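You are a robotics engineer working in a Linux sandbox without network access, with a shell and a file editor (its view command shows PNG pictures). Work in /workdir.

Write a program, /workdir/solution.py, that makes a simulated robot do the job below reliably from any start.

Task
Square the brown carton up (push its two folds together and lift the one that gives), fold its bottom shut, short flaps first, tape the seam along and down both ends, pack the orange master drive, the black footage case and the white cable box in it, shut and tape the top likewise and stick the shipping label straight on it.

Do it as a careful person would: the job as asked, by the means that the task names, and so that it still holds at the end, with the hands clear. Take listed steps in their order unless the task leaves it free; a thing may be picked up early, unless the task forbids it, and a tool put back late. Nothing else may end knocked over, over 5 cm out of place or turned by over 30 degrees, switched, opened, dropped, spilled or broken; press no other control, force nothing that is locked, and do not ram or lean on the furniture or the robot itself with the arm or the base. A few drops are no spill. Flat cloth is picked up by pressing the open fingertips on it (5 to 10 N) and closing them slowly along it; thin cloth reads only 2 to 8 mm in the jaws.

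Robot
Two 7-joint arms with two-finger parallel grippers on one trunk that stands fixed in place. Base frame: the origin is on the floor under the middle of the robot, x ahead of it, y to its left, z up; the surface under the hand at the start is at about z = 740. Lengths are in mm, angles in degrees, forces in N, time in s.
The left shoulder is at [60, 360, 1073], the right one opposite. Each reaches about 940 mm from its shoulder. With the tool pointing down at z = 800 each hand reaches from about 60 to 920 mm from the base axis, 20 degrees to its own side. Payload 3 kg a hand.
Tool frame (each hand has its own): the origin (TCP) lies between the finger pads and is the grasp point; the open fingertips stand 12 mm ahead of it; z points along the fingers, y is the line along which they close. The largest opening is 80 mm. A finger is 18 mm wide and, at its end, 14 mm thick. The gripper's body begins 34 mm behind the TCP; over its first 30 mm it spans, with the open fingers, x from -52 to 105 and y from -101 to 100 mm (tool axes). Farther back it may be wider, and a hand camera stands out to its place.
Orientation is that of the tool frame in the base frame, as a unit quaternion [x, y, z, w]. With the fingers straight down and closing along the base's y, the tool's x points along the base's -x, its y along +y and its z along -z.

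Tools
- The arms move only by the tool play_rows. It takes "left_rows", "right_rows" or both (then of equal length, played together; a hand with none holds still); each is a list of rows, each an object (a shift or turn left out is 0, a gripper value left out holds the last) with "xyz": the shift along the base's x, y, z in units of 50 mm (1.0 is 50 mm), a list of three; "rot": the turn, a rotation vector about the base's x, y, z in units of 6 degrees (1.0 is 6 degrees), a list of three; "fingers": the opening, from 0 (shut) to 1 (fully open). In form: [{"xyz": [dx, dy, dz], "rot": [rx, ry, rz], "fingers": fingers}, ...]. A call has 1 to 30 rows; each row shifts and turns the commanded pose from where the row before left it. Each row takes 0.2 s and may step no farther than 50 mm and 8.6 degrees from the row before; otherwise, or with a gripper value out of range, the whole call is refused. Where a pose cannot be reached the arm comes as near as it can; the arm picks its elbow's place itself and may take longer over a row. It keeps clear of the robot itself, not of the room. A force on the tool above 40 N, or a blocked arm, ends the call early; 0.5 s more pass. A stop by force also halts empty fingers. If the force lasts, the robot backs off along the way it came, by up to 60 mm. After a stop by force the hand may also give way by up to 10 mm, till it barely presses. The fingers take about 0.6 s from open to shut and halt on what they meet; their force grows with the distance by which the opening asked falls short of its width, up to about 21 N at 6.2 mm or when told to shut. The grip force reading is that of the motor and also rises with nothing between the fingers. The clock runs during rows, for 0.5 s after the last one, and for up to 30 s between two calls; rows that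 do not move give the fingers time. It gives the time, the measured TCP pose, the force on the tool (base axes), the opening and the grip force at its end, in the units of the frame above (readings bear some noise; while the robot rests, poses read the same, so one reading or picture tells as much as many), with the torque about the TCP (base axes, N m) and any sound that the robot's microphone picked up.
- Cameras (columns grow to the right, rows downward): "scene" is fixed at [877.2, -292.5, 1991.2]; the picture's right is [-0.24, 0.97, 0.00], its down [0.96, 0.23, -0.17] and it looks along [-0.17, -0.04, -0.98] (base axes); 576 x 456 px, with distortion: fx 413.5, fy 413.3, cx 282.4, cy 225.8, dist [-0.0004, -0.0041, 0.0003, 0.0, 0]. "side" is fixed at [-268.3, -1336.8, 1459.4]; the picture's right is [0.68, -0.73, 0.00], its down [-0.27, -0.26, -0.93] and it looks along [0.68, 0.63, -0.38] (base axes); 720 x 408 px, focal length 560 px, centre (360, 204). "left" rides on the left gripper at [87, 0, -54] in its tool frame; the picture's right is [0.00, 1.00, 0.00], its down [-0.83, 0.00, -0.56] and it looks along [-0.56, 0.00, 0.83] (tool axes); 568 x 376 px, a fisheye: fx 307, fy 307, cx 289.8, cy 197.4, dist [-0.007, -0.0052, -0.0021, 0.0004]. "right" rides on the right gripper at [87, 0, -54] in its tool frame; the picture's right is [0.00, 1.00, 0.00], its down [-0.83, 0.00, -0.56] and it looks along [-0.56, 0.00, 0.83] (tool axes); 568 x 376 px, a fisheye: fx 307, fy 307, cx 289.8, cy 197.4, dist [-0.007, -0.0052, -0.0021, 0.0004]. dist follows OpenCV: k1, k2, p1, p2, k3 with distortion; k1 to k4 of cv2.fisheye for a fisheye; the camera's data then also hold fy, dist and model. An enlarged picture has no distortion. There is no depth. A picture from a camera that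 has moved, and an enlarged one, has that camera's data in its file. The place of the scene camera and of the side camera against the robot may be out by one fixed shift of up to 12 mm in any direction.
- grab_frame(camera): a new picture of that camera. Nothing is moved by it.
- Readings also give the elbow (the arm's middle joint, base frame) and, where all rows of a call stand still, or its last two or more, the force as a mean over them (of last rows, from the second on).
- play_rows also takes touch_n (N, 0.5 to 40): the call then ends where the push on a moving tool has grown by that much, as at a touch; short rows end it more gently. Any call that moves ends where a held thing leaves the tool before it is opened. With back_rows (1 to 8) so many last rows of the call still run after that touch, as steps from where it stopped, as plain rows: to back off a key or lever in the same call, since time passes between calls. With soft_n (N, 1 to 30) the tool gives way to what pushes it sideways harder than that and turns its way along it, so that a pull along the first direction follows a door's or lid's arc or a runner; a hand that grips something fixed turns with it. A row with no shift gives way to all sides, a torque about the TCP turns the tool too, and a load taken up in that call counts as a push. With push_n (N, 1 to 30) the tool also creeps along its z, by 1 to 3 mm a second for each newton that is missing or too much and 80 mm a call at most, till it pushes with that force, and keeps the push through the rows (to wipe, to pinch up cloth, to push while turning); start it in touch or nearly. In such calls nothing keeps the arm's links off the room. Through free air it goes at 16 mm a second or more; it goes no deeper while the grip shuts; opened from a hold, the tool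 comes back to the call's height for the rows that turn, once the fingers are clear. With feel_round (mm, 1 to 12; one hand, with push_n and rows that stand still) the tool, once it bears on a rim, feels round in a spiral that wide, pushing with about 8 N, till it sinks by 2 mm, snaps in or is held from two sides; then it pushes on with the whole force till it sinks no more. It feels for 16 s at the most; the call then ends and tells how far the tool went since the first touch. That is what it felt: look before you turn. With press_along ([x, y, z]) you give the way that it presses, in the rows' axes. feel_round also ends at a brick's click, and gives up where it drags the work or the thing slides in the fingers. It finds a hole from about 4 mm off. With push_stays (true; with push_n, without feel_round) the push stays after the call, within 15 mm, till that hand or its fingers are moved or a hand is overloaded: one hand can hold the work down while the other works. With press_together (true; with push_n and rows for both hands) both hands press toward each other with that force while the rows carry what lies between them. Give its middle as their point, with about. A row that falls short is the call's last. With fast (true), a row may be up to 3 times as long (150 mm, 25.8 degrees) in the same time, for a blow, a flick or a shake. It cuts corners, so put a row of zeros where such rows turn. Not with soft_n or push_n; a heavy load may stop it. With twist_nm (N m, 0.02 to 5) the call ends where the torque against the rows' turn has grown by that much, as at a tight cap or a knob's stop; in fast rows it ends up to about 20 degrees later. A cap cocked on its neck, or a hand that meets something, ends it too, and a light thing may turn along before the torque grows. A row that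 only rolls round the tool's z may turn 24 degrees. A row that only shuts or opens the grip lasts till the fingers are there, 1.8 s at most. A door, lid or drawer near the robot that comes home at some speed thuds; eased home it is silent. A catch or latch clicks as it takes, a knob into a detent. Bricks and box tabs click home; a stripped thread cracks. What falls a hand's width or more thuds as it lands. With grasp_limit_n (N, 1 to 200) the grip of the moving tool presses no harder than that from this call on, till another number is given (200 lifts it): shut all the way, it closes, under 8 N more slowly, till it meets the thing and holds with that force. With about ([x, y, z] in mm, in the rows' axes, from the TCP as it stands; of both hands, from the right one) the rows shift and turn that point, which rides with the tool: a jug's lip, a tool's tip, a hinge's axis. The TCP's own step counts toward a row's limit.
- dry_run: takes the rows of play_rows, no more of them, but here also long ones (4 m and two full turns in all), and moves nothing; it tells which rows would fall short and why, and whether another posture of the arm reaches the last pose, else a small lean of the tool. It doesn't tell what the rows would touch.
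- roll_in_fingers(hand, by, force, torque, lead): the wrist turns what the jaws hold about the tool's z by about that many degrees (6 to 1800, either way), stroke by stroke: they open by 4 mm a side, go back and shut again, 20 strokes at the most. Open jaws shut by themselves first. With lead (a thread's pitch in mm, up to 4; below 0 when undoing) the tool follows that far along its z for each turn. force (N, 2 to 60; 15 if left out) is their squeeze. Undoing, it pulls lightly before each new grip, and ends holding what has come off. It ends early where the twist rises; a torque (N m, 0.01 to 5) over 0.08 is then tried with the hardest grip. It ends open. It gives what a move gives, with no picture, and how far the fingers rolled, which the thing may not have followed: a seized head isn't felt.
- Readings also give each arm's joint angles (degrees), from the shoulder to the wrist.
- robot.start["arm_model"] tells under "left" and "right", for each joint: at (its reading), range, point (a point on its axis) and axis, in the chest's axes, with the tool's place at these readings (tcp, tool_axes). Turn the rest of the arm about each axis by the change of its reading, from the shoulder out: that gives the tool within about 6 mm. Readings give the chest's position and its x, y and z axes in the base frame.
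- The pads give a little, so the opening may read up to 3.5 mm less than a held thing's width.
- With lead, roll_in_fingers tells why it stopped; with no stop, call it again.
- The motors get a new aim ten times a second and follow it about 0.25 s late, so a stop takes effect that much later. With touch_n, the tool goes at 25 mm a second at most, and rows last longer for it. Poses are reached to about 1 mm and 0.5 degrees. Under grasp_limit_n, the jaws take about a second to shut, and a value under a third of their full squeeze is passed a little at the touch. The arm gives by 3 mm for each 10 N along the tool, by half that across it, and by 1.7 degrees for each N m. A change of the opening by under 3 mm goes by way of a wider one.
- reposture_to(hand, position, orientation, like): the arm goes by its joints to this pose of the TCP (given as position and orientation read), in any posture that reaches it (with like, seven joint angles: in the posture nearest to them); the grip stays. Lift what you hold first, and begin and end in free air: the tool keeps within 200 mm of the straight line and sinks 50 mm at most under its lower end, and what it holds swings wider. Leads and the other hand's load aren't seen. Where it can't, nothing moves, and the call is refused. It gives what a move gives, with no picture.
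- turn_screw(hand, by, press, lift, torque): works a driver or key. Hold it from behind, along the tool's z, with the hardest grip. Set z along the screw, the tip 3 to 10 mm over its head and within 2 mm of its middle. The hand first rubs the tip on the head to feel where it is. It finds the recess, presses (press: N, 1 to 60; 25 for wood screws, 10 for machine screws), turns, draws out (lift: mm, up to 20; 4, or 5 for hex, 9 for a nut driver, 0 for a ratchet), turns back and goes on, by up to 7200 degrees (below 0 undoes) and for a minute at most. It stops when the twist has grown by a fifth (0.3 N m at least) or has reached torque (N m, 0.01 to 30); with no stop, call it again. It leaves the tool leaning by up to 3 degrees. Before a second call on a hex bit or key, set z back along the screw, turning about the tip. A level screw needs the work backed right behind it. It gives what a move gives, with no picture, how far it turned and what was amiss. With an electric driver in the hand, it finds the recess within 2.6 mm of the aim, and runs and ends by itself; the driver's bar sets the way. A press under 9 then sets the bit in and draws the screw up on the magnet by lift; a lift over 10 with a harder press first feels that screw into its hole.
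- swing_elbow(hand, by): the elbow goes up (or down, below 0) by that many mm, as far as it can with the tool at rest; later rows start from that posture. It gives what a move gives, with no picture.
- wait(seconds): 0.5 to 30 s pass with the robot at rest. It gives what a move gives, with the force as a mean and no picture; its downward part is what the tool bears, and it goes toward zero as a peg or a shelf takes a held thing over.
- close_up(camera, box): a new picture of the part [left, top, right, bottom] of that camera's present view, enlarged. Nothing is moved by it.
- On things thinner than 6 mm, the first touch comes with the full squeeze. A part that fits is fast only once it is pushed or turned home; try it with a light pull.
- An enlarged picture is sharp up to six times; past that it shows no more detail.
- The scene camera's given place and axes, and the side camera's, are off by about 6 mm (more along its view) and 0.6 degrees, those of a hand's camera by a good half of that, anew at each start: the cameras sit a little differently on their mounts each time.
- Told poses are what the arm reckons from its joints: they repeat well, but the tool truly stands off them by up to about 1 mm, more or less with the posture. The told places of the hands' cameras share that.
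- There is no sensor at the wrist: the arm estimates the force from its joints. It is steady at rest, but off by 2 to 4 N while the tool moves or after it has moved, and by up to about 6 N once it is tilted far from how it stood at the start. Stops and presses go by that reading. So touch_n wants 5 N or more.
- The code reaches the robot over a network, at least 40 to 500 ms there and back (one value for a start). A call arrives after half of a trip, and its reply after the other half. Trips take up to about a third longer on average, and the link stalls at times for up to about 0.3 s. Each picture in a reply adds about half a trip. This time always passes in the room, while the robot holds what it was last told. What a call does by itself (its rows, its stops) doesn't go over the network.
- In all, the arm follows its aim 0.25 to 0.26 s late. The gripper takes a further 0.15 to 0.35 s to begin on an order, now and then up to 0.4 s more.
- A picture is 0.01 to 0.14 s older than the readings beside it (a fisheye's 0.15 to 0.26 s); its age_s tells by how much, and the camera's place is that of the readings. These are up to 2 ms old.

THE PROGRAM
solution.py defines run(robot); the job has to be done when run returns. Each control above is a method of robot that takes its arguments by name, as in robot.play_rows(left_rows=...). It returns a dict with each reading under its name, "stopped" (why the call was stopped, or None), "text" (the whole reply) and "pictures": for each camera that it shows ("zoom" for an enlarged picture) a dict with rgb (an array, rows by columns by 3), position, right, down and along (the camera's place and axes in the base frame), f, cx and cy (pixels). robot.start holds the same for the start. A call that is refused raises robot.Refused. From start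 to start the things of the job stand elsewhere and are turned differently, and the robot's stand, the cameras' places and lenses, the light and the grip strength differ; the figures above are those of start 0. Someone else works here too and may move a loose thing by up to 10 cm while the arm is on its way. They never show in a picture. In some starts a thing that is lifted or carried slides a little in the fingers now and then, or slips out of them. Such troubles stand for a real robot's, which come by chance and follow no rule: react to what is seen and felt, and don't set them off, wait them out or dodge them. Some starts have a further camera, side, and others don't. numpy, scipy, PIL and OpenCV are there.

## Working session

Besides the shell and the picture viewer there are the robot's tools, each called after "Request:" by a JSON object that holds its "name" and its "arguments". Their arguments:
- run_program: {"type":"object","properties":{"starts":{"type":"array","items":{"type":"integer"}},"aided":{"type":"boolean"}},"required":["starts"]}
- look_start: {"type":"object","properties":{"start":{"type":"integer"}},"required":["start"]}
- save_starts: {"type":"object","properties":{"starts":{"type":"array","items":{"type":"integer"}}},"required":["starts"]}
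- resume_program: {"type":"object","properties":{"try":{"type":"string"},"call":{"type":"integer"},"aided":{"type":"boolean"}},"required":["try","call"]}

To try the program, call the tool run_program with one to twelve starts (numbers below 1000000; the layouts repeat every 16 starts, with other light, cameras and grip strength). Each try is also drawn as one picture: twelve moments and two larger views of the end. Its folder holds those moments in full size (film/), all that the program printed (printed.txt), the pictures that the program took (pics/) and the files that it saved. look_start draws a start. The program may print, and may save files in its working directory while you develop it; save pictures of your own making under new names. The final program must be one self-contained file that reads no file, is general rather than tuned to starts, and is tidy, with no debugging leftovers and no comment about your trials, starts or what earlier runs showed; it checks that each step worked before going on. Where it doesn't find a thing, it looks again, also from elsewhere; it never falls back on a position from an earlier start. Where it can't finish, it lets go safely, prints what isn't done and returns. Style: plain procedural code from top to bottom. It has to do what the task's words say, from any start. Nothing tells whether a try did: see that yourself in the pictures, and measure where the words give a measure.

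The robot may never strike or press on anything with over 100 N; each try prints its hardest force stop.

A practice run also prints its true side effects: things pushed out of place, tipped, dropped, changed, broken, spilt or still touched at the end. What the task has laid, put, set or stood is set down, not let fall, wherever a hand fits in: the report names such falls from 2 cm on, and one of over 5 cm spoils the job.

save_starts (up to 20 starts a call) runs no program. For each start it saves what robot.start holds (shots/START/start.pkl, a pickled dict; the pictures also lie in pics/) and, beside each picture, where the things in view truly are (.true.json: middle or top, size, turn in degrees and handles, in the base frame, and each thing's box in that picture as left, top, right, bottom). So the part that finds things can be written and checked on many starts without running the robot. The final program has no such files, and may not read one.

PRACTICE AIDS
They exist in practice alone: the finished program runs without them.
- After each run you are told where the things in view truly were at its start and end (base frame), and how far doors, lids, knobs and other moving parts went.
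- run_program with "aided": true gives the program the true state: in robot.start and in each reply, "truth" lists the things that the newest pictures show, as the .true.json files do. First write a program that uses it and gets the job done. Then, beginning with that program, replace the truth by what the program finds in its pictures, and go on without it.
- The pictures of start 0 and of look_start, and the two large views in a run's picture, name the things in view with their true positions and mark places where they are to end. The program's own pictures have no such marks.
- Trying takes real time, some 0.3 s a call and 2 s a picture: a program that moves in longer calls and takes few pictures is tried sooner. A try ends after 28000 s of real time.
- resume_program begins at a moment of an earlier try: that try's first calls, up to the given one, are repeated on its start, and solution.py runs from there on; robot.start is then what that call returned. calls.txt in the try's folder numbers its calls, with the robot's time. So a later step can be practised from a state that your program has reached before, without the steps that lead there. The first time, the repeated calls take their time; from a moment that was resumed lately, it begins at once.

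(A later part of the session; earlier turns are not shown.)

Request:
{"name": "run_program", "arguments": {"starts": [109,114,120,121,122,123,124,125,126,127,128,129], "aided": true}}

```text
start 109: the program ran to its end; ended at 1321 s after 646 calls; force stops 0; side effects: none; picture: runs/063_start109/film.png
truly, at the start (base frame, mm): brown carton middle [507.0, -236.0, 746.0], turned -9.0 degrees; orange master drive middle [400.0, 0.0, 755.0], turned -88.0 degrees; brown carton inside top [500.0, -280.0, 832.0], turned -9.0 degrees; black footage case middle [496.0, 297.0, 752.0], turned -4.0 degrees; white cable box middle [540.0, 184.0, 760.0], turned -118.0 degrees; shipping label middle [585.0, 40.0, 819.0], turned -90.0 degrees; label feeder middle [611.0, 40.0, 781.0], turned -90.0 degrees; brown carton front bottom flap middle [492.0, -329.0, 746.0], turned to 0.0 degrees (shut 90.0, open 0.0); brown carton left bottom flap middle [458.0, -320.0, 753.0], turned to 0.0 degrees (shut 90.0, open 0.0); green packing mat middle [495.0, -270.0, 742.0], turned -90.0 degrees; brown carton left wall middle [472.0, -231.0, 753.0], turned to 2.0 degrees (shut 90.0, open 0.0); brown carton back bottom flap middle [660.0, -355.0, 756.0], turned to 0.0 degrees (shut 90.0, open 0.0); brown carton back wall middle [674.0, -262.0, 756.0], turned to 178.0 degrees (shut 90.0, open 0.0); brown carton left top flap middle [486.0, -142.0, 753.0], turned to 0.0 degrees (shut 90.0, open 0.0); brown carton front top flap middle [521.0, -143.0, 746.0], turned to 0.0 degrees (shut 90.0, open 0.0); brown carton right bottom flap middle [695.0, -357.0, 749.0], turned to -0.0 degrees (shut 90.0, open 0.0)
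truly, at the end (base frame, mm): brown carton middle [553.0, -367.0, 796.0], turned 180.0 degrees; white cable box middle [547.0, -292.0, 809.0], turned -180.0 degrees; shipping label middle [550.0, -240.0, 849.0], turned -90.0 degrees
truly, parts that move: brown carton front bottom flap turns from 90 (shut) to 0 (open) degrees: 0 at the start, -0.1 to 90.3 on the way, 90 at the end; brown carton left bottom flap turns from 90 (shut) to 0 (open) degrees: 0 at the start, 0 to 163.3 on the way, 89.7 at the end; brown carton left wall turns from 90 (shut) to 0 (open) degrees: 2 at the start, 2 to 133 on the way, 87.8 at the end; brown carton back bottom flap turns from 90 (shut) to 0 (open) degrees: 0 at the start, 0 to 90.3 on the way, 90 at the end; brown carton back wall turns from 90 (shut) to 0 (open) degrees: 178 at the start, 47 to 178 on the way, 92.2 at the end; brown carton left top flap turns from 90 (shut) to 0 (open) degrees: 0 at the start, 0 to 164 on the way, 92.5 at the end; brown carton front top flap turns from 90 (shut) to 0 (open) degrees: 0 at the start, -0.4 to 90.4 on the way, 90.2 at the end; brown carton right bottom flap turns from 90 (shut) to 0 (open) degrees: -0 at the start, -0.1 to 163.9 on the way, 89.7 at the end
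An attempt to pack the orange master drive failed: stopped in row 8 (left hand): the held thing left the tool; the commanded pose is now the measured one
An attempt to tape the top failed: stopped in row 1 (right hand): the held thing left the tool; the commanded pose is now the measured one
Done: the carton is packed, taped and labelled.

start 114: the program ran to its end; ended at 955 s after 452 calls; force stops 0; side effects: none; picture: runs/063_start114/film.png
truly, at the start (base frame, mm): brown carton middle [580.0, -185.0, 746.0], turned -90.0 degrees; orange master drive middle [479.0, 10.0, 755.0], turned -115.0 degrees; brown carton inside top [535.0, -185.0, 832.0], turned -90.0 degrees; black footage case middle [448.0, 135.0, 756.0], turned 100.0 degrees; white cable box middle [568.0, 217.0, 759.0], turned 79.0 degrees; shipping label middle [685.0, 40.0, 819.0], turned -90.0 degrees; brown carton back wall middle [580.0, -355.0, 756.0], turned to 178.0 degrees (shut 90.0, open 0.0); brown carton back top flap middle [674.0, -355.0, 756.0], turned to 0.0 degrees (shut 90.0, open 0.0); brown carton right wall middle [580.0, -390.0, 749.0], turned to 2.0 degrees (shut 90.0, open 0.0); brown carton right top flap middle [670.0, -390.0, 749.0], turned to -0.0 degrees (shut 90.0, open 0.0); brown carton back bottom flap middle [486.0, -355.0, 756.0], turned to 0.0 degrees (shut 90.0, open 0.0); green packing mat middle [595.0, -270.0, 742.0], turned -90.0 degrees; label feeder middle [711.0, 40.0, 781.0], turned -90.0 degrees; brown carton right bottom flap middle [490.0, -390.0, 749.0], turned to -0.0 degrees (shut 90.0, open 0.0); brown carton front top flap middle [674.0, -185.0, 746.0], turned to 0.0 degrees (shut 90.0, open 0.0); brown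 carton left wall middle [580.0, -150.0, 753.0], turned to 2.0 degrees (shut 90.0, open 0.0)
truly, at the end (base frame, mm): brown carton middle [597.0, -363.0, 796.0], turned -158.0 degrees; orange master drive middle [569.0, -295.0, 758.0], turned -158.0 degrees; brown carton inside top [565.0, -283.0, 752.0], turned -158.0 degrees; black footage case middle [568.0, -294.0, 781.0], turned 22.0 degrees; white cable box middle [568.0, -296.0, 809.0], turned 21.0 degrees; shipping label middle [546.0, -244.0, 849.0], turned -68.0 degrees
truly, parts that move: brown carton back wall turns from 90 (shut) to 0 (open) degrees: 178 at the start, 47.1 to 178 on the way, 92.2 at the end; brown carton back top flap turns from 90 (shut) to 0 (open) degrees: 0 at the start, 0 to 90.3 on the way, 90.1 at the end; brown carton right wall turns from 90 (shut) to 0 (open) degrees: 2 at the start, 2 to 132.9 on the way, 87.8 at the end; brown carton right top flap turns from 90 (shut) to 0 (open) degrees: -0 at the start, -0 to 163 on the way, 90.3 at the end; brown carton back bottom flap turns from 90 (shut) to 0 (open) degrees: 0 at the start, 0 to 90.3 on the way, 90 at the end; brown carton right bottom flap turns from 90 (shut) to 0 (open) degrees: -0 at the start, -0 to 162.7 on the way, 89.7 at the end; brown carton front top flap turns from 90 (shut) to 0 (open) degrees: 0 at the start, -0.2 to 90.3 on the way, 90.1 at the end; brown carton left wall turns from 90 (shut) to 0 (open) degrees: 2 at the start, 2 to 132.9 on the way, 87.8 at the end
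Done: the carton is packed, taped and labelled.

start 120: the program ran to its end; ended at 1092 s after 503 calls; force stops 0; side effects: none; picture: runs/063_start120/film.png
truly, at the start (base frame, mm): brown carton middle [580.0, -85.0, 746.0], turned -90.0 degrees; orange master drive middle [551.0, 86.0, 755.0], turned -73.0 degrees; brown carton inside top [535.0, -85.0, 832.0], turned -90.0 degrees; black footage case middle [429.0, 150.0, 756.0], turned 177.0 degrees; white cable box middle [518.0, 364.0, 758.0], turned -146.0 degrees; shipping label middle [685.0, 140.0, 819.0], turned -90.0 degrees; brown carton back top flap middle [674.0, -255.0, 756.0], turned to 0.0 degrees (shut 90.0, open 0.0); brown carton back wall middle [580.0, -255.0, 756.0], turned to 178.0 degrees (shut 90.0, open 0.0); green packing mat middle [595.0, -170.0, 742.0], turned -90.0 degrees; label feeder middle [711.0, 140.0, 781.0], turned -90.0 degrees; brown carton front top flap middle [674.0, -85.0, 746.0], turned to 0.0 degrees (shut 90.0, open 0.0); brown carton left top flap middle [670.0, -50.0, 753.0], turned to 0.0 degrees (shut 90.0, open 0.0); brown carton back bottom flap middle [486.0, -255.0, 756.0], turned to 0.0 degrees (shut 90.0, open 0.0); brown carton left wall middle [580.0, -50.0, 753.0], turned to 2.0 degrees (shut 90.0, open 0.0); brown carton front bottom flap middle [486.0, -85.0, 746.0], turned to 0.0 degrees (shut 90.0, open 0.0); brown carton left bottom flap middle [490.0, -50.0, 753.0], turned to 0.0 degrees (shut 90.0, open 0.0)
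truly, at the end (base frame, mm): brown carton middle [593.0, -365.0, 796.0], turned -159.0 degrees; brown carton inside top [561.0, -284.0, 752.0], turned -159.0 degrees; white cable box middle [563.0, -296.0, 809.0], turned -159.0 degrees; shipping label middle [543.0, -246.0, 849.0], turned -70.0 degrees
truly, parts that move: brown carton back top flap turns from 90 (shut) to 0 (open) degrees: 0 at the start, 0 to 90.3 on the way, 90.1 at the end; brown carton back wall turns from 90 (shut) to 0 (open) degrees: 178 at the start, 46.5 to 178 on the way, 92.2 at the end; brown carton front top flap turns from 90 (shut) to 0 (open) degrees: 0 at the start, -0.4 to 90.3 on the way, 90.2 at the end; brown carton left top flap turns from 90 (shut) to 0 (open) degrees: 0 at the start, 0 to 161.1 on the way, 91 at the end; brown carton back bottom flap turns from 90 (shut) to 0 (open) degrees: 0 at the start, 0 to 90.3 on the way, 90 at the end; brown carton left wall turns from 90 (shut) to 0 (open) degrees: 2 at the start, 2 to 133.5 on the way, 87.8 at the end; brown carton front bottom flap turns from 90 (shut) to 0 (open) degrees: 0 at the start, -0.3 to 90.3 on the way, 90 at the end; brown carton left bottom flap turns from 90 (shut) to 0 (open) degrees: 0 at the start, 0 to 161.4 on the way, 89.7 at the end
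An attempt to tape the top failed: stopped in row 11 (right hand): the held thing left the tool; the commanded pose is now the measured one
Done: the carton is packed, taped and labelled.

start 121: the program ran to its end; ended at 720 s after 338 calls; force stops 0; side effects: none; picture: runs/063_start121/film.png
truly, at the start (base frame, mm): brown carton middle [610.0, -265.0, 746.0], turned -51.0 degrees; orange master drive middle [420.0, -108.0, 755.0], turned 125.0 degrees; brown carton inside top [575.0, -293.0, 832.0], turned -51.0 degrees; black footage case middle [624.0, 120.0, 756.0], turned 117.0 degrees; white cable box middle [403.0, 155.0, 760.0], turned -160.0 degrees; shipping label middle [635.0, -10.0, 819.0], turned -90.0 degrees; brown carton front bottom flap middle [537.0, -325.0, 746.0], turned to 0.0 degrees (shut 90.0, open 0.0); brown carton left bottom flap middle [518.0, -295.0, 753.0], turned to 0.0 degrees (shut 90.0, open 0.0); green packing mat middle [545.0, -320.0, 742.0], turned -90.0 degrees; brown carton back bottom flap middle [645.0, -456.0, 756.0], turned to 0.0 degrees (shut 90.0, open 0.0); brown carton left wall middle [588.0, -238.0, 753.0], turned to 2.0 degrees (shut 90.0, open 0.0); label feeder middle [661.0, -10.0, 781.0], turned -90.0 degrees; brown carton right bottom flap middle [670.0, -481.0, 749.0], turned to -0.0 degrees (shut 90.0, open 0.0); brown carton back wall middle [718.0, -397.0, 756.0], turned to 178.0 degrees (shut 90.0, open 0.0); red tape gun middle [554.0, -666.0, 773.0], turned 10.0 degrees; brown carton left top flap middle [657.0, -181.0, 753.0], turned to 0.0 degrees (shut 90.0, open 0.0)
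truly, at the end (base frame, mm): brown carton middle [615.0, -348.0, 880.0], turned 17.0 degrees; orange master drive middle [491.0, -40.0, 755.0], turned 124.0 degrees; brown carton inside top [589.0, -265.0, 925.0], turned 17.0 degrees; black footage case middle [624.0, 120.0, 756.0], turned 117.0 degrees; white cable box middle [403.0, 155.0, 760.0], turned -160.0 degrees; shipping label middle [635.0, -10.0, 819.0], turned -90.0 degrees
truly, parts that move: brown carton front bottom flap turns from 90 (shut) to 0 (open) degrees: 0 at the start, -0.3 to 90.3 on the way, 90.3 at the end; brown carton left bottom flap turns from 90 (shut) to 0 (open) degrees: 0 at the start, 0 to 164.4 on the way, 91.9 at the end; brown carton back bottom flap turns from 90 (shut) to 0 (open) degrees: 0 at the start, 0 to 90.3 on the way, 90.2 at the end; brown carton left wall turns from 90 (shut) to 0 (open) degrees: 2 at the start, 2 to 134.3 on the way, 87.8 at the end; brown carton right bottom flap turns from 90 (shut) to 0 (open) degrees: -0 at the start, -0.1 to 164.7 on the way, 91.3 at the end; brown carton back wall turns from 90 (shut) to 0 (open) degrees: 178 at the start, 45.7 to 178 on the way, 92.2 at the end; brown carton left top flap turns from 90 (shut) to 0 (open) degrees: 0 at the start, 0 to 0.3 on the way, 0.2 at the end; brown carton front top flap turns from 90 (shut) to 0 (open) degrees: 0 at the start, 0 to 1.3 on the way, 1 at the end
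An attempt to square the carton up failed: the orange master drive is not in the hand
An attempt to turn the carton over failed: left hand out of reach, approached as far as the arm can
An attempt to turn the carton over failed: left hand out of reach, approached as far as the arm can
An attempt to turn the carton over failed: left hand out of reach, approached as far as the arm can
An attempt to turn the carton over failed: left hand out of reach, approached as far as the arm can
An attempt to turn the carton over failed: left hand out of reach, approached as far as the arm can
An attempt to turn the carton over failed: left hand out of reach, approached as far as the arm can
Not done: turn the carton over; pack the orange master drive; pack the black footage case; pack the white cable box; fold the top shut; tape the top; stick the label on

start 122: the program ran to its end; ended at 1062 s after 490 calls; force stops 0; side effects: none; picture: runs/063_start122/film.png
truly, at the start (base frame, mm): brown carton middle [573.0, -72.0, 746.0], turned -90.0 degrees; orange master drive middle [647.0, 309.0, 755.0], turned -77.0 degrees; brown carton inside top [529.0, -71.0, 832.0], turned -90.0 degrees; black footage case middle [522.0, 105.0, 756.0], turned -113.0 degrees; white cable box middle [448.0, 305.0, 760.0], turned -24.0 degrees; shipping label middle [679.0, 153.0, 819.0], turned -90.0 degrees; green packing mat middle [588.0, -157.0, 742.0], turned -90.0 degrees; brown carton back wall middle [572.0, -242.0, 756.0], turned to 178.0 degrees (shut 90.0, open 0.0); brown carton back bottom flap middle [478.0, -241.0, 756.0], turned to 0.0 degrees (shut 90.0, open 0.0); brown carton left wall middle [573.0, -37.0, 753.0], turned to 2.0 degrees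 (shut 90.0, open 0.0); brown carton front bottom flap middle [479.0, -71.0, 746.0], turned to 0.0 degrees (shut 90.0, open 0.0); brown carton left bottom flap middle [483.0, -36.0, 753.0], turned to 0.0 degrees (shut 90.0, open 0.0); brown carton right wall middle [572.0, -277.0, 749.0], turned to 2.0 degrees (shut 90.0, open 0.0); brown carton back top flap middle [666.0, -242.0, 756.0], turned to 0.0 degrees (shut 90.0, open 0.0); brown carton front top flap middle [667.0, -72.0, 746.0], turned to 0.0 degrees (shut 90.0, open 0.0); brown carton right bottom flap middle [482.0, -276.0, 749.0], turned to -0.0 degrees (shut 90.0, open 0.0)
truly, at the end (base frame, mm): brown carton middle [587.0, -370.0, 796.0], turned -158.0 degrees; orange master drive middle [557.0, -302.0, 758.0], turned -158.0 degrees; brown carton inside top [555.0, -289.0, 752.0], turned -158.0 degrees; black footage case middle [558.0, -301.0, 781.0], turned -159.0 degrees; white cable box middle [559.0, -303.0, 809.0], turned 21.0 degrees; shipping label middle [534.0, -252.0, 849.0], turned -68.0 degrees
truly, parts that move: brown carton back wall turns from 90 (shut) to 0 (open) degrees: 178 at the start, 47.3 to 178 on the way, 92.2 at the end; brown carton back bottom flap turns from 90 (shut) to 0 (open) degrees: 0 at the start, 0 to 90.4 on the way, 90 at the end; brown carton left wall turns from 90 (shut) to 0 (open) degrees: 2 at the start, 2 to 132.7 on the way, 87.8 at the end; brown carton front bottom flap turns from 90 (shut) to 0 (open) degrees: 0 at the start, -0.3 to 90.4 on the way, 90 at the end; brown carton left bottom flap turns from 90 (shut) to 0 (open) degrees: 0 at the start, 0 to 162 on the way, 89.7 at the end; brown carton right wall turns from 90 (shut) to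 0 (open) degrees: 2 at the start, 2 to 132.7 on the way, 87.8 at the end; brown carton back top flap turns from 90 (shut) to 0 (open) degrees: 0 at the start, 0 to 90.3 on the way, 90.1 at the end; brown carton front top flap turns from 90 (shut) to 0 (open) degrees: 0 at the start, -0.6 to 90.3 on the way, 90.1 at the end
Done: the carton is packed, taped and labelled.

start 123: the program ran to its end; ended at 1111 s after 512 calls; force stops 0; side effects: none; picture: runs/063_start123/film.png
truly, at the start (base frame, mm): brown carton middle [530.0, -219.0, 746.0], turned -90.0 degrees; orange master drive middle [420.0, 216.0, 751.0], turned -93.0 degrees; brown carton inside top [486.0, -219.0, 832.0], turned -90.0 degrees; black footage case middle [410.0, 25.0, 756.0], turned 140.0 degrees; white cable box middle [531.0, 87.0, 760.0], turned 120.0 degrees; shipping label middle [636.0, 5.0, 819.0], turned -90.0 degrees; label feeder middle [662.0, 5.0, 781.0], turned -90.0 degrees; green packing mat middle [545.0, -304.0, 742.0], turned -90.0 degrees; brown carton back wall middle [530.0, -389.0, 756.0], turned to 178.0 degrees (shut 90.0, open 0.0); brown carton back top flap middle [624.0, -390.0, 756.0], turned to 0.0 degrees (shut 90.0, open 0.0); brown carton front top flap middle [624.0, -220.0, 746.0], turned to 0.0 degrees (shut 90.0, open 0.0); brown carton left wall middle [531.0, -184.0, 753.0], turned to 2.0 degrees (shut 90.0, open 0.0); brown carton left top flap middle [620.0, -185.0, 753.0], turned to 0.0 degrees (shut 90.0, open 0.0); brown carton right wall middle [530.0, -424.0, 749.0], turned to 2.0 degrees (shut 90.0, open 0.0); brown carton right top flap middle [619.0, -425.0, 749.0], turned to -0.0 degrees (shut 90.0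, open 0.0); brown carton back bottom flap middle [436.0, -389.0, 756.0], turned to 0.0 degrees (shut 90.0, open 0.0)
truly, at the end (base frame, mm): brown carton middle [542.0, -388.0, 796.0], turned -158.0 degrees; orange master drive middle [510.0, -321.0, 758.0], turned -158.0 degrees; brown carton inside top [509.0, -308.0, 752.0], turned -158.0 degrees; white cable box middle [511.0, -321.0, 809.0], turned -158.0 degrees; shipping label middle [636.0, 5.0, 819.0], turned -90.0 degrees
truly, parts that move: brown carton back wall turns from 90 (shut) to 0 (open) degrees: 178 at the start, 46.9 to 178 on the way, 92.2 at the end; brown carton back top flap turns from 90 (shut) to 0 (open) degrees: 0 at the start, 0 to 90.3 on the way, 53.4 at the end; brown carton front top flap turns from 90 (shut) to 0 (open) degrees: 0 at the start, -0.7 to 90.3 on the way, 54.3 at the end; brown carton left wall turns from 90 (shut) to 0 (open) degrees: 2 at the start, 2 to 133.1 on the way, 87.8 at the end; brown carton left top flap turns from 90 (shut) to 0 (open) degrees: 0 at the start, 0 to 164.4 on the way, 93.7 at the end; brown carton right wall turns from 90 (shut) to 0 (open) degrees: 2 at the start, 2 to 133.1 on the way, 87.8 at the end; brown carton right top flap turns from 90 (shut) to 0 (open) degrees: -0 at the start, -0 to 165 on the way, 93.2 at the end; brown carton back bottom flap turns from 90 (shut) to 0 (open) degrees: 0 at the start, 0 to 90.4 on the way, 90 at the end
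An attempt to tape the bottom failed: stopped in row 3 (right hand): the held thing left the tool; the commanded pose is now the measured one
An attempt to tape the top failed: stopped in row 16 (right hand): the held thing left the tool; the commanded pose is now the measured one
An attempt to tape the top failed: the hand met something on its way to the tape gun
An attempt to tape the top failed: the hand met something on its way to the tape gun
An attempt to tape the top failed: the hand met something on its way to the tape gun
An attempt to tape the top failed: right hand out of reach, approached as far as the arm can
An attempt to tape the top failed: right hand out of reach, approached as far as the arm can
Not done: tape the top; stick the label on

start 124: the program ran to its end; ended at 1094 s after 516 calls; force stops 0; side effects: none; picture: runs/063_start124/film.png
truly, at the start (base frame, mm): brown carton middle [524.0, -184.0, 746.0], turned -89.0 degrees; orange master drive middle [402.0, 207.0, 755.0], turned 103.0 degrees; brown carton inside top [479.0, -184.0, 832.0], turned -89.0 degrees; black footage case middle [546.0, 73.0, 756.0], turned -176.0 degrees; white cable box middle [525.0, 248.0, 758.0], turned -147.0 degrees; shipping label middle [627.0, 42.0, 819.0], turned -89.0 degrees; brown carton back wall middle [526.0, -354.0, 756.0], turned to 178.0 degrees (shut 90.0, open 0.0); brown carton back top flap middle [620.0, -353.0, 756.0], turned to 0.0 degrees (shut 90.0, open 0.0); green packing mat middle [540.0, -269.0, 742.0], turned -89.0 degrees; brown carton back bottom flap middle [432.0, -355.0, 756.0], turned to 0.0 degrees (shut 90.0, open 0.0); brown carton front top flap middle [618.0, -183.0, 746.0],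 turned to 0.0 degrees (shut 90.0, open 0.0); brown carton left wall middle [524.0, -149.0, 753.0], turned to 2.0 degrees (shut 90.0, open 0.0); brown carton left top flap middle [614.0, -148.0, 753.0], turned to 0.0 degrees (shut 90.0, open 0.0); brown carton front bottom flap middle [430.0, -185.0, 746.0], turned to 0.0 degrees (shut 90.0, open 0.0); brown carton left bottom flap middle [434.0, -150.0, 753.0], turned to 0.0 degrees (shut 90.0, open 0.0); label feeder middle [653.0, 43.0, 781.0], turned -89.0 degrees
truly, at the end (base frame, mm): brown carton middle [592.0, -367.0, 796.0], turned 180.0 degrees; orange master drive middle [592.0, -293.0, 758.0], turned 0.0 degrees; black footage case middle [591.0, -292.0, 781.0], turned 180.0 degrees; white cable box middle [590.0, -293.0, 809.0], turned -179.0 degrees; shipping label middle [590.0, -239.0, 849.0], turned -90.0 degrees
truly, parts that move: brown carton back wall turns from 90 (shut) to 0 (open) degrees: 178 at the start, 46.5 to 178 on the way, 92.2 at the end; brown carton back top flap turns from 90 (shut) to 0 (open) degrees: 0 at the start, 0 to 90.3 on the way, 90.2 at the end; brown carton back bottom flap turns from 90 (shut) to 0 (open) degrees: 0 at the start, 0 to 90.4 on the way, 90 at the end; brown carton front top flap turns from 90 (shut) to 0 (open) degrees: 0 at the start, -0.4 to 90.4 on the way, 90.2 at the end; brown carton left wall turns from 90 (shut) to 0 (open) degrees: 2 at the start, 2 to 133.5 on the way, 87.8 at the end; brown carton left top flap turns from 90 (shut) to 0 (open) degrees: 0 at the start, 0 to 164.6 on the way, 92.9 at the end; brown carton front bottom flap turns from 90 (shut) to 0 (open) degrees: 0 at the start, -0.2 to 90.4 on the way, 90 at the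 end; brown carton left bottom flap turns from 90 (shut) to 0 (open) degrees: 0 at the start, 0 to 162.3 on the way, 89.7 at the end
An attempt to pack the orange master drive failed: stopped in row 8 (left hand): the held thing left the tool; the commanded pose is now the measured one
Done: the carton is packed, taped and labelled.

start 125: the program ran to its end; ended at 2063 s after 895 calls; force stops 0; side effects: none; picture: runs/063_start125/film.png
truly, at the start (base frame, mm): brown carton middle [507.0, -236.0, 746.0], turned -9.0 degrees; orange master drive middle [400.0, 0.0, 755.0], turned -88.0 degrees; brown carton inside top [500.0, -280.0, 832.0], turned -9.0 degrees; black footage case middle [496.0, 297.0, 752.0], turned -4.0 degrees; white cable box middle [540.0, 184.0, 760.0], turned -118.0 degrees; shipping label middle [585.0, 40.0, 819.0], turned -90.0 degrees; brown carton left wall middle [472.0, -230.0, 753.0], turned to 2.0 degrees (shut 90.0, open 0.0); brown carton left bottom flap middle [458.0, -319.0, 753.0], turned to 0.0 degrees (shut 90.0, open 0.0); green packing mat middle [495.0, -270.0, 742.0], turned -90.0 degrees; brown carton front bottom flap middle [492.0, -329.0, 746.0], turned to 0.0 degrees (shut 90.0, open 0.0); label feeder middle [611.0, 40.0, 781.0], turned -90.0 degrees; brown carton left top flap middle [486.0, -142.0, 753.0], turned to 0.0 degrees (shut 90.0, open 0.0); brown carton front top flap middle [521.0, -143.0, 746.0], turned to 0.0 degrees (shut 90.0, open 0.0); brown carton back wall middle [674.0, -262.0, 756.0], turned to 178.0 degrees (shut 90.0, open 0.0); brown carton back bottom flap middle [660.0, -355.0, 756.0], turned to 0.0 degrees (shut 90.0, open 0.0); brown carton back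 top flap middle [689.0, -169.0, 756.0], turned to 0.0 degrees (shut 90.0, open 0.0)
truly, at the end (base frame, mm): brown carton middle [568.0, -286.0, 796.0], turned -148.0 degrees; orange master drive middle [477.0, -36.0, 755.0], turned -84.0 degrees; brown carton inside top [522.0, -213.0, 752.0], turned -148.0 degrees; black footage case middle [496.0, 297.0, 752.0], turned -4.0 degrees; white cable box middle [541.0, 184.0, 760.0], turned -118.0 degrees; shipping label middle [585.0, 42.0, 819.0], turned -91.0 degrees
truly, parts that move: brown carton left wall turns from 90 (shut) to 0 (open) degrees: 2 at the start, 2 to 133 on the way, 87.8 at the end; brown carton left bottom flap turns from 90 (shut) to 0 (open) degrees: 0 at the start, 0 to 162.4 on the way, 90.6 at the end; brown carton front bottom flap turns from 90 (shut) to 0 (open) degrees: 0 at the start, -0.3 to 90.4 on the way, 89.9 at the end; brown carton left top flap turns from 90 (shut) to 0 (open) degrees: 0 at the start, 0 to 0.3 on the way, 0.2 at the end; brown carton front top flap turns from 90 (shut) to 0 (open) degrees: 0 at the start, -0.2 to 1.1 on the way, -0.2 at the end; brown carton back wall turns from 90 (shut) to 0 (open) degrees: 178 at the start, 47 to 178 on the way, 92.2 at the end; brown carton back bottom flap turns from 90 (shut) to 0 (open) degrees: 0 at the start, 0 to 90.4 on the way, 89.7 at the end; brown carton back top flap turns from 90 (shut) to 0 (open) degrees: 0 at the start, 0 to 1.9 on the way, 0.7 at the end
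An attempt to pack the orange master drive failed: the orange master drive is not in the hand
An attempt to pack the orange master drive failed: there is no room to grasp the orange master drive
An attempt to pack the orange master drive failed: there is no room to grasp the orange master drive
An attempt to pack the orange master drive failed: there is no room to grasp the orange master drive
An attempt to pack the orange master drive failed: there is no room to grasp the orange master drive
An attempt to pack the orange master drive failed: there is no room to grasp the orange master drive
Not done: pack the orange master drive; pack the black footage case; pack the white cable box; fold the top shut; tape the top; stick the label on

start 126: the program ran to its end; ended at 1109 s after 479 calls; force stops 0; side effects: none; picture: runs/063_start126/film.png
truly, at the start (base frame, mm): brown carton middle [523.0, -182.0, 746.0], turned -91.0 degrees; orange master drive middle [607.0, 163.0, 755.0], turned -114.0 degrees; brown carton inside top [478.0, -182.0, 832.0], turned -91.0 degrees; black footage case middle [418.0, 64.0, 756.0], turned -26.0 degrees; white cable box middle [459.0, 221.0, 760.0], turned -166.0 degrees; shipping label middle [631.0, 41.0, 819.0], turned -91.0 degrees; brown carton back bottom flap middle [427.0, -351.0, 756.0], turned to 0.0 degrees (shut 90.0, open 0.0); brown carton back wall middle [520.0, -352.0, 756.0], turned to 178.0 degrees (shut 90.0, open 0.0); green packing mat middle [537.0, -267.0, 742.0], turned -91.0 degrees; label feeder middle [657.0, 41.0, 781.0], turned -91.0 degrees; brown carton front bottom flap middle [429.0, -181.0, 746.0], turned to 0.0 degrees (shut 90.0, open 0.0); brown carton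 right bottom flap middle [430.0, -386.0, 749.0], turned to -0.0 degrees (shut 90.0, open 0.0); brown carton right wall middle [520.0, -387.0, 749.0], turned to 2.0 degrees (shut 90.0, open 0.0); brown carton left bottom flap middle [433.0, -146.0, 753.0], turned to 0.0 degrees (shut 90.0, open 0.0); brown carton left wall middle [523.0, -147.0, 753.0], turned to 2.0 degrees (shut 90.0, open 0.0); brown carton back top flap middle [614.0, -353.0, 756.0], turned to 0.0 degrees (shut 90.0, open 0.0)
truly, at the end (base frame, mm): brown carton middle [595.0, -365.0, 796.0], turned 180.0 degrees; orange master drive middle [594.0, -291.0, 758.0], turned -179.0 degrees; brown carton inside top [596.0, -279.0, 752.0], turned 180.0 degrees; black footage case middle [594.0, -293.0, 781.0], turned 0.0 degrees; white cable box middle [593.0, -293.0, 809.0], turned -180.0 degrees; shipping label middle [593.0, -238.0, 849.0], turned -90.0 degrees
truly, parts that move: brown carton back bottom flap turns from 90 (shut) to 0 (open) degrees: 0 at the start, 0 to 90.3 on the way, 90 at the end; brown carton back wall turns from 90 (shut) to 0 (open) degrees: 178 at the start, 45.6 to 178 on the way, 92.2 at the end; brown carton front bottom flap turns from 90 (shut) to 0 (open) degrees: 0 at the start, -0.3 to 90.3 on the way, 90 at the end; brown carton right bottom flap turns from 90 (shut) to 0 (open) degrees: -0 at the start, -0 to 161.9 on the way, 89.7 at the end; brown carton right wall turns from 90 (shut) to 0 (open) degrees: 2 at the start, 2 to 134.4 on the way, 87.8 at the end; brown carton left bottom flap turns from 90 (shut) to 0 (open) degrees: 0 at the start, 0 to 162.4 on the way, 89.7 at the end; brown carton left wall turns from 90 (shut) to 0 (open) degrees: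 2 at the start, 2 to 134.4 on the way, 87.8 at the end; brown carton back top flap turns from 90 (shut) to 0 (open) degrees: 0 at the start, 0 to 90.3 on the way, 90.1 at the end
Done: the carton is packed, taped and labelled.

start 127: the program ran to its end; ended at 1122 s after 475 calls; force stops 0; side effects: none; picture: runs/063_start127/film.png
truly, at the start (base frame, mm): brown carton middle [580.0, -135.0, 746.0], turned -90.0 degrees; orange master drive middle [473.0, 257.0, 755.0], turned 100.0 degrees; brown carton inside top [535.0, -135.0, 832.0], turned -90.0 degrees; black footage case middle [466.0, 38.0, 756.0], turned -88.0 degrees; white cable box middle [635.0, 266.0, 760.0], turned -126.0 degrees; shipping label middle [685.0, 90.0, 819.0], turned -90.0 degrees; brown carton back top flap middle [674.0, -305.0, 756.0], turned to 0.0 degrees (shut 90.0, open 0.0); brown carton back wall middle [580.0, -305.0, 756.0], turned to 178.0 degrees (shut 90.0, open 0.0); green packing mat middle [595.0, -220.0, 742.0], turned -90.0 degrees; brown carton front top flap middle [674.0, -135.0, 746.0], turned to 0.0 degrees (shut 90.0, open 0.0); brown carton back bottom flap middle [486.0, -305.0, 756.0], turned to 0.0 degrees (shut 90.0, open 0.0); brown carton left top flap middle [670.0, -100.0, 753.0], turned to 0.0 degrees (shut 90.0, open 0.0); brown carton left wall middle [580.0, -100.0, 753.0], turned to 2.0 degrees (shut 90.0, open 0.0); brown carton right bottom flap middle [490.0, -340.0, 749.0], turned to -0.0 degrees (shut 90.0, open 0.0); label feeder middle [711.0, 90.0, 781.0], turned -90.0 degrees; brown carton front bottom flap middle [486.0, -135.0, 746.0], turned to 0.0 degrees (shut 90.0, open 0.0)
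truly, at the end (base frame, mm): brown carton middle [594.0, -365.0, 796.0], turned -158.0 degrees; orange master drive middle [564.0, -296.0, 758.0], turned 22.0 degrees; brown carton inside top [562.0, -285.0, 752.0], turned -158.0 degrees; black footage case middle [564.0, -296.0, 781.0], turned -158.0 degrees; white cable box middle [563.0, -297.0, 809.0], turned -158.0 degrees; shipping label middle [544.0, -248.0, 849.0], turned -68.0 degrees
truly, parts that move: brown carton back top flap turns from 90 (shut) to 0 (open) degrees: 0 at the start, -0.1 to 90.3 on the way, 90.2 at the end; brown carton back wall turns from 90 (shut) to 0 (open) degrees: 178 at the start, 47.5 to 178 on the way, 92.2 at the end; brown carton front top flap turns from 90 (shut) to 0 (open) degrees: 0 at the start, -0.6 to 90.3 on the way, 90.1 at the end; brown carton back bottom flap turns from 90 (shut) to 0 (open) degrees: 0 at the start, 0 to 90.3 on the way, 90 at the end; brown carton left top flap turns from 90 (shut) to 0 (open) degrees: 0 at the start, 0 to 161.8 on the way, 91.1 at the end; brown carton left wall turns from 90 (shut) to 0 (open) degrees: 2 at the start, 2 to 132.5 on the way, 87.8 at the end; brown carton right bottom flap turns from 90 (shut) to 0 (open) degrees: -0 at the start, -0 to 162 on the way, 89.7 at the end; brown carton front bottom flap turns from 90 (shut) to 0 (open) degrees: 0 at the start, -0.2 to 90.3 on the way, 90 at the end
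An attempt to pack the orange master drive failed: stopped in row 12 (left hand): the held thing left the tool; the commanded pose is now the measured one
Done: the carton is packed, taped and labelled.

start 128: the program ran to its end; ended at 1055 s after 472 calls; force stops 0; side effects: none; picture: runs/063_start128/film.png
truly, at the start (base frame, mm): brown carton middle [622.0, -117.0, 746.0], turned -90.0 degrees; orange master drive middle [541.0, 68.0, 755.0], turned -88.0 degrees; brown carton inside top [577.0, -117.0, 832.0], turned -90.0 degrees; black footage case middle [659.0, 233.0, 756.0], turned -94.0 degrees; white cable box middle [515.0, 262.0, 760.0], turned 152.0 degrees; shipping label middle [726.0, 109.0, 819.0], turned -90.0 degrees; brown carton back wall middle [622.0, -287.0, 756.0], turned to 178.0 degrees (shut 90.0, open 0.0); brown carton back bottom flap middle [528.0, -287.0, 756.0], turned to 0.0 degrees (shut 90.0, open 0.0); label feeder middle [752.0, 109.0, 781.0], turned -90.0 degrees; green packing mat middle [637.0, -202.0, 742.0], turned -90.0 degrees; brown carton back top flap middle [716.0, -286.0, 756.0], turned to 0.0 degrees (shut 90.0, open 0.0); brown carton front bottom flap middle [528.0, -117.0, 746.0], turned to 0.0 degrees (shut 90.0, open 0.0); brown carton left wall middle [622.0, -82.0, 753.0], turned to 2.0 degrees (shut 90.0, open 0.0); brown carton left bottom flap middle [532.0, -82.0, 753.0], turned to 0.0 degrees (shut 90.0, open 0.0); brown carton front top flap middle [715.0, -116.0, 746.0], turned to 0.0 degrees (shut 90.0, open 0.0); brown carton left top flap middle [711.0, -81.0, 753.0], turned to 0.0 degrees (shut 90.0, open 0.0)
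truly, at the end (base frame, mm): brown carton middle [616.0, -350.0, 796.0], turned -165.0 degrees; orange master drive middle [596.0, -279.0, 758.0], turned -165.0 degrees; brown carton inside top [594.0, -266.0, 752.0], turned -165.0 degrees; black footage case middle [596.0, -276.0, 781.0], turned -166.0 degrees; white cable box middle [596.0, -280.0, 809.0], turned -166.0 degrees; shipping label middle [582.0, -227.0, 849.0], turned -75.0 degrees
truly, parts that move: brown carton back wall turns from 90 (shut) to 0 (open) degrees: 178 at the start, 48.1 to 178 on the way, 92.2 at the end; brown carton back bottom flap turns from 90 (shut) to 0 (open) degrees: 0 at the start, 0 to 90.3 on the way, 90 at the end; brown carton back top flap turns from 90 (shut) to 0 (open) degrees: 0 at the start, 0 to 90.3 on the way, 90.1 at the end; brown carton front bottom flap turns from 90 (shut) to 0 (open) degrees: 0 at the start, -0.2 to 90.4 on the way, 90 at the end; brown carton left wall turns from 90 (shut) to 0 (open) degrees: 2 at the start, 2 to 131.9 on the way, 87.8 at the end; brown carton left bottom flap turns from 90 (shut) to 0 (open) degrees: 0 at the start, 0 to 162.5 on the way, 89.7 at the end; brown carton front top flap turns from 90 (shut) to 0 (open) degrees: 0 at the start, -0.2 to 90.4 on the way, 90.2 at the end; brown carton left top flap turns from 90 (shut) to 0 (open) degrees: 0 at the start, 0 to 163.5 on the way, 91.3 at the end
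Done: the carton is packed, taped and labelled.

start 129: the program ran to its end; ended at 1199 s after 531 calls; force stops 0; side effects: none; picture: runs/063_start129/film.png
truly, at the start (base frame, mm): brown carton middle [495.0, -250.0, 746.0], turned -14.0 degrees; orange master drive middle [476.0, -9.0, 755.0], turned -83.0 degrees; brown carton inside top [485.0, -293.0, 832.0], turned -14.0 degrees; black footage case middle [528.0, 154.0, 756.0], turned -98.0 degrees; white cable box middle [438.0, 287.0, 756.0], turned 83.0 degrees; shipping label middle [585.0, 40.0, 819.0], turned -90.0 degrees; label feeder middle [611.0, 40.0, 781.0], turned -90.0 degrees; brown carton back bottom flap middle [638.0, -382.0, 756.0], turned to 0.0 degrees (shut 90.0, open 0.0); brown carton front bottom flap middle [473.0, -341.0, 746.0], turned to 0.0 degrees (shut 90.0, open 0.0); brown carton left bottom flap middle [440.0, -329.0, 753.0], turned to 0.0 degrees (shut 90.0, open 0.0); brown carton right bottom flap middle [673.0, -386.0, 749.0], turned to -0.0 degrees (shut 90.0, open 0.0); brown carton back wall middle [660.0, -291.0, 756.0], turned to 178.0 degrees (shut 90.0, open 0.0); green packing mat middle [495.0, -270.0, 742.0], turned -90.0 degrees; red tape gun middle [504.0, -616.0, 773.0], turned 10.0 degrees; brown carton left wall middle [461.0, -242.0, 753.0], turned to 2.0 degrees (shut 90.0, open 0.0); brown carton back top flap middle [683.0, -200.0, 756.0], turned to 0.0 degrees (shut 90.0, open 0.0)
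truly, at the end (base frame, mm): brown carton middle [553.0, -367.0, 796.0], turned 180.0 degrees; orange master drive middle [551.0, -292.0, 758.0], turned 179.0 degrees; brown carton inside top [553.0, -280.0, 752.0], turned 180.0 degrees; black footage case middle [551.0, -294.0, 781.0], turned 180.0 degrees; white cable box middle [551.0, -293.0, 809.0], turned 0.0 degrees; shipping label middle [552.0, -239.0, 849.0], turned -90.0 degrees
truly, parts that move: brown carton back bottom flap turns from 90 (shut) to 0 (open) degrees: 0 at the start, 0 to 90.3 on the way, 90 at the end; brown carton front bottom flap turns from 90 (shut) to 0 (open) degrees: 0 at the start, -0.1 to 90.4 on the way, 90 at the end; brown carton left bottom flap turns from 90 (shut) to 0 (open) degrees: 0 at the start, 0 to 162.6 on the way, 89.7 at the end; brown carton right bottom flap turns from 90 (shut) to 0 (open) degrees: -0 at the start, -0.1 to 163.3 on the way, 89.7 at the end; brown carton back wall turns from 90 (shut) to 0 (open) degrees: 178 at the start, 46.8 to 178 on the way, 92.2 at the end; brown carton left wall turns from 90 (shut) to 0 (open) degrees: 2 at the start, 2 to 133.2 on the way, 87.8 at the end; brown carton back top flap turns from 90 (shut) to 0 (open) degrees: 0 at the start, -0.1 to 90.4 on the way, 90.2 at the end; brown carton left top flap turns from 90 (shut) to 0 (open) degrees: 0 at the start, 0 to 163.1 on the way, 93.7 at the end
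Done: the carton is packed, taped and labelled.
```

```bash
cd /workdir; sed -n '/^== 5/,$p' runs/063_start121/log.txt | cut -c1-250 | head -14; echo; grep -h -A3 "^== 5" runs/063_start12[0346]/log.txt runs/053_start25/log.txt | cut -c1-200; echo; sed -n '/^== 6/,$p' runs/063_start125/log.txt | grep -v "black\|white" | cut -c1-180 | head -44
```

```text
== 5 turn the carton over [call 235] t=500.8 real=670
[240] carton 592.7,-263.9,17.5,2.2 c0.27 yaw 17.0 
[245] beside |l 554,-137,881 d2,-0,1 F-0,-0,4 q54,34,-10,112,164,40,-33 |r 632,-392,880 F1,-4,1 q-25,39,3,104,62,86,-13 bb90 fb90 lb92 rb91 rw88 
   [247] extra {'left hand out of reach, approached as far as the arm can': 'row 1 (row 1: joint 5 at its end (1 is at the shoulder); short by 3.0 mm and 1.0 degrees)'}
RETRY [247] Unfinished('left hand out of reach, approached as far as the arm can') require:116 < move:171 < roll:936 < turn_over:983 < succeeds:1621
[247] then |l 560,-155,880 F-0,-0,2 q53,36,-9,108,164,38,-33 |r 626,-369,880 F-1,-4,1 q-23,37,4,108,63,84,-14 bb90 fb90 lb92 rb91 rw88 
[257] carton 592.7,-264.1,17.5,2.1 c0.27 yaw 17.0 
[262] beside |l 552,-136,880 F-0,-1,3 q49,33,-5,112,164,39,-36 |r 632,-391,880 F-0,-5,0 q-25,39,4,104,62,87,-13 bb90 fb90 lb92 rb91 rw88 
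   [264] extra {'left hand out of reach, approached as far as the arm can': 'row 2 (row 2: joint 5 at its end (1 is at the shoulder); short by 3.0 mm and 1.0 degrees)'}
RETRY [264] Unfinished('left hand out of reach, approached as far as the arm can') require:116 < move:171 < roll:936 < turn_over:983 < succeeds:1621
[264] then |l 560,-158,882 F-0,-0,3 q57,36,-12,108,164,38,-31 |r 625,-367,880 F2,-5,2 q-23,37,4,108,63,84,-14 bb90 fb90 lb92 rb91 rw88 
[274] carton 592.8,-264.0,17.6,2.2 c0.27 yaw 17.0 
[279] beside |l 553,-136,880 F-1,-1,3 q48,33,-5,112,164,39,-35 |r 632,-392,881 F1,-5,0 q-24,39,3,104,62,87,-13 bb90 fb90 lb92 rb91 rw88 
   [280] extra {'left hand out of reach, approached as far as the arm can': 'row 2 (row 2: joint 5 at its end (1 is at the shoulder); short by 4.0 mm and 1.0 degrees)'}

== 5 turn the carton over [call 189] t=415.4 real=541
[194] carton 595.0,-267.5,14.9,1.7 c0.25 yaw 15.0 
[199] beside |l 561,-139,880 F-2,4,-2 q73,38,-31,112,160,44,-18 |r 630,-396,880 F-1,0,0 q-21,38,-1,106,65,87,-14 bb90 fb90 lb92 rb91 rw88 
[201] squeezed |l 570,-167,880 d0,4,-0 F-4,11,-2 |r 622,-368,880 d1,-4,0 F1,-7,-1 bb90 fb90 lb92 rb91 rw88 
--
== 5 turn the carton over [call 213] t=485.5 real=647
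[218] carton 588.5,-268.4,13.8,1.5 c0.27 yaw 14.0 
[223] beside |l 557,-139,880 F-2,2,1 q69,37,-26,113,158,45,-20 |r 620,-398,880 F2,-4,-0 q-20,36,-3,109,66,87,-15 bb90 fb90 lb93 rb94 rw88 
[225] squeezed |l 565,-168,880 d0,3,0 F-4,8,1 |r 612,-369,880 d0,-4,0 F4,-8,2 bb90 fb90 lb93 rb94 rw88 
--
== 5 turn the carton over [call 177] t=397.4 real=535
[182] carton 592.0,-268.0,15.9,2.4 c0.25 yaw 16.0 
[187] beside |l 555,-139,880 F0,2,-0 q73,38,-30,113,162,44,-20 |r 628,-396,880 F-4,-0,-2 q-24,38,2,106,63,86,-14 bb90 fb90 lb92 rb94 rw88 
[189] squeezed |l 564,-169,880 d-1,3,-0 F-2,6,2 |r 620,-368,880 d1,-4,0 F0,-8,-3 bb90 fb90 lb92 rb94 rw88 
--
== 5 turn the carton over [call 172] t=415.8 real=557
[177] carton 589.2,-266.0,15.3,1.6 c0.26 yaw 16.0 
[182] beside |l 554,-138,880 F-1,4,2 q73,38,-30,114,161,44,-19 |r 625,-394,880 F-1,1,0 q-21,37,-1,107,65,87,-14 bb90 fb90 lb92 rb92 rw88 
[184] squeezed |l 562,-167,880 d-0,3,0 F-4,11,2 |r 616,-367,880 d1,-4,0 F2,-6,0 bb90 fb90 lb92 rb92 rw88 
--
== 5 turn the carton over [call 238] t=560.3 real=682
[243] carton 594.1,-268.0,15.5,3.0 c0.24,0.19 yaw 16.0 
[248] beside |l 563,-158,880 F-2,-2,3 q73,40,-30,108,162,42,-18 |r 624,-378,880 F-0,-1,2 q-24,36,4,109,64,84,-14 bb90 fb90 lb92 rb92 rw88 
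[249] squeezed |l 567,-169,880 d-1,3,-0 F-4,3,5 |r 622,-367,880 d1,-3,0 F1,-5,3 bb90 fb90 lb92 rb92 rw88 

== 6 pack the orange master drive [call 236] t=615.7 real=742
[237] carton 565.8,-269.6,10.2,-1.1 c0.28 yaw -170.0 
   orang 400,0,2 c0.77 err -0.0,0.3,0
[245] pinched |r 581,-355,913 F1,1,-1 o3 fb90 lb91 rb90 rw88 
[246] slid |r 566,-287,914 F2,-1,1 o3 fb90 lb91 rb90 rw88 
[252] carton 519.5,-213.7,32.4,-1.2 c0.32 yaw -148.0 
   orang 400,0,2 c0.77 err -0.1,0.3,0
   hand sees 0.93
   [260-261] SHIFTED orange master drive by 84,-42,0 to 484,-42,755 yaw -85.0 tilt 0
[262] grasp |l 410,0,766 F1,-0,-1 bb90 fb90 lb91 rb90 rw88 
RETRY [262] Unfinished('the orange master drive is not in the hand') require:116 < grasp:247 < carry_item:1350 < pack_item:1484 < succeeds:1621
[262] then |l 410,0,766 F1,-0,-1 q42,28,3,132,7,24,40 |r 150,-740,1120 F2,-1,2 o50 q-76,-30,-0,141,0,69,-2 bb90 fb90 lb91 rb90 rw88 
[272] carton 519.5,-213.6,32.3,-1.2 c0.33 yaw -148.0 
   inside 140 -140
[279] carton 519.5,-213.6,32.3,-1.3 c0.33 yaw -148.0 
   orang 484,-42,6 c0.82 err -0.4,-0.3,1
spot orange master drive [483.6 -42.3   5.6] [433.8  -0.5   5.6] -37 30
drag orange master drive [483.6 -42.3   5.6] [433.8  -0.5   5.6] -30 -12
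   hand sees 0.92
[290] dragged |l 432,1,782 F-0,0,1 bb90 fb90 lb91 rb90 
[295] carton 519.6,-213.6,32.3,-1.3 c0.33 yaw -148.0 
   orang 484,-42,6 c0.82 err -0.4,-0.3,1
spot orange master drive [483.6 -42.3   5.6] [433.8  -0.5   5.6] -37 30
drag orange master drive [483.6 -42.3   5.6] [433.8  -0.5   5.6] -30 -12
   hand sees 0.92
[306] dragged |l 432,1,782 F1,0,1 bb90 fb90 lb91 rb90 
[311] carton 519.6,-213.6,32.3,-1.2 c0.33 yaw -148.0 
   orang 484,-42,6 c0.82 err -0.4,-0.2,1
spot orange master drive [483.6 -42.2   5.7] [433.8  -0.5   5.7] -37 30
drag orange master drive [483.6 -42.2   5.7] [433.8  -0.5   5.7] -30 -12
   hand sees 0.91
[322] dragged |l 431,1,782 F-1,-2,0 bb90 fb90 lb91 rb90 rw88 
[327] carton 519.6,-213.6,32.3,-1.3 c0.33 yaw -148.0 
   orang 484,-42,6 c0.82 err -0.3,-0.2,1
spot orange master drive [483.7 -42.2   5.6] [433.9  -0.5   5.6] -37 30
drag orange master drive [483.7 -42.2   5.6] [433.9  -0.5   5.6] -30 -12
   hand sees 0.91
[338] dragged |l 432,1,782 F0,-1,-0 bb90 fb90 lb91 rb90 
[343] carton 519.5,-213.6,32.3,-1.3 c0.33 yaw -148.0 
   orang 484,-42,6 c0.82 err -0.4,-0.3,1
spot orange master drive [483.6 -42.3   5.6] [433.8  -0.5   5.6] -37 30
drag orange master drive [483.6 -42.3   5.6] [433.8  -0.5   5.6] -30 -12
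   hand sees 0.92
[354] dragged |l 432,-0,782 F-1,0,-0 bb90 fb90 lb91 rb90 
```

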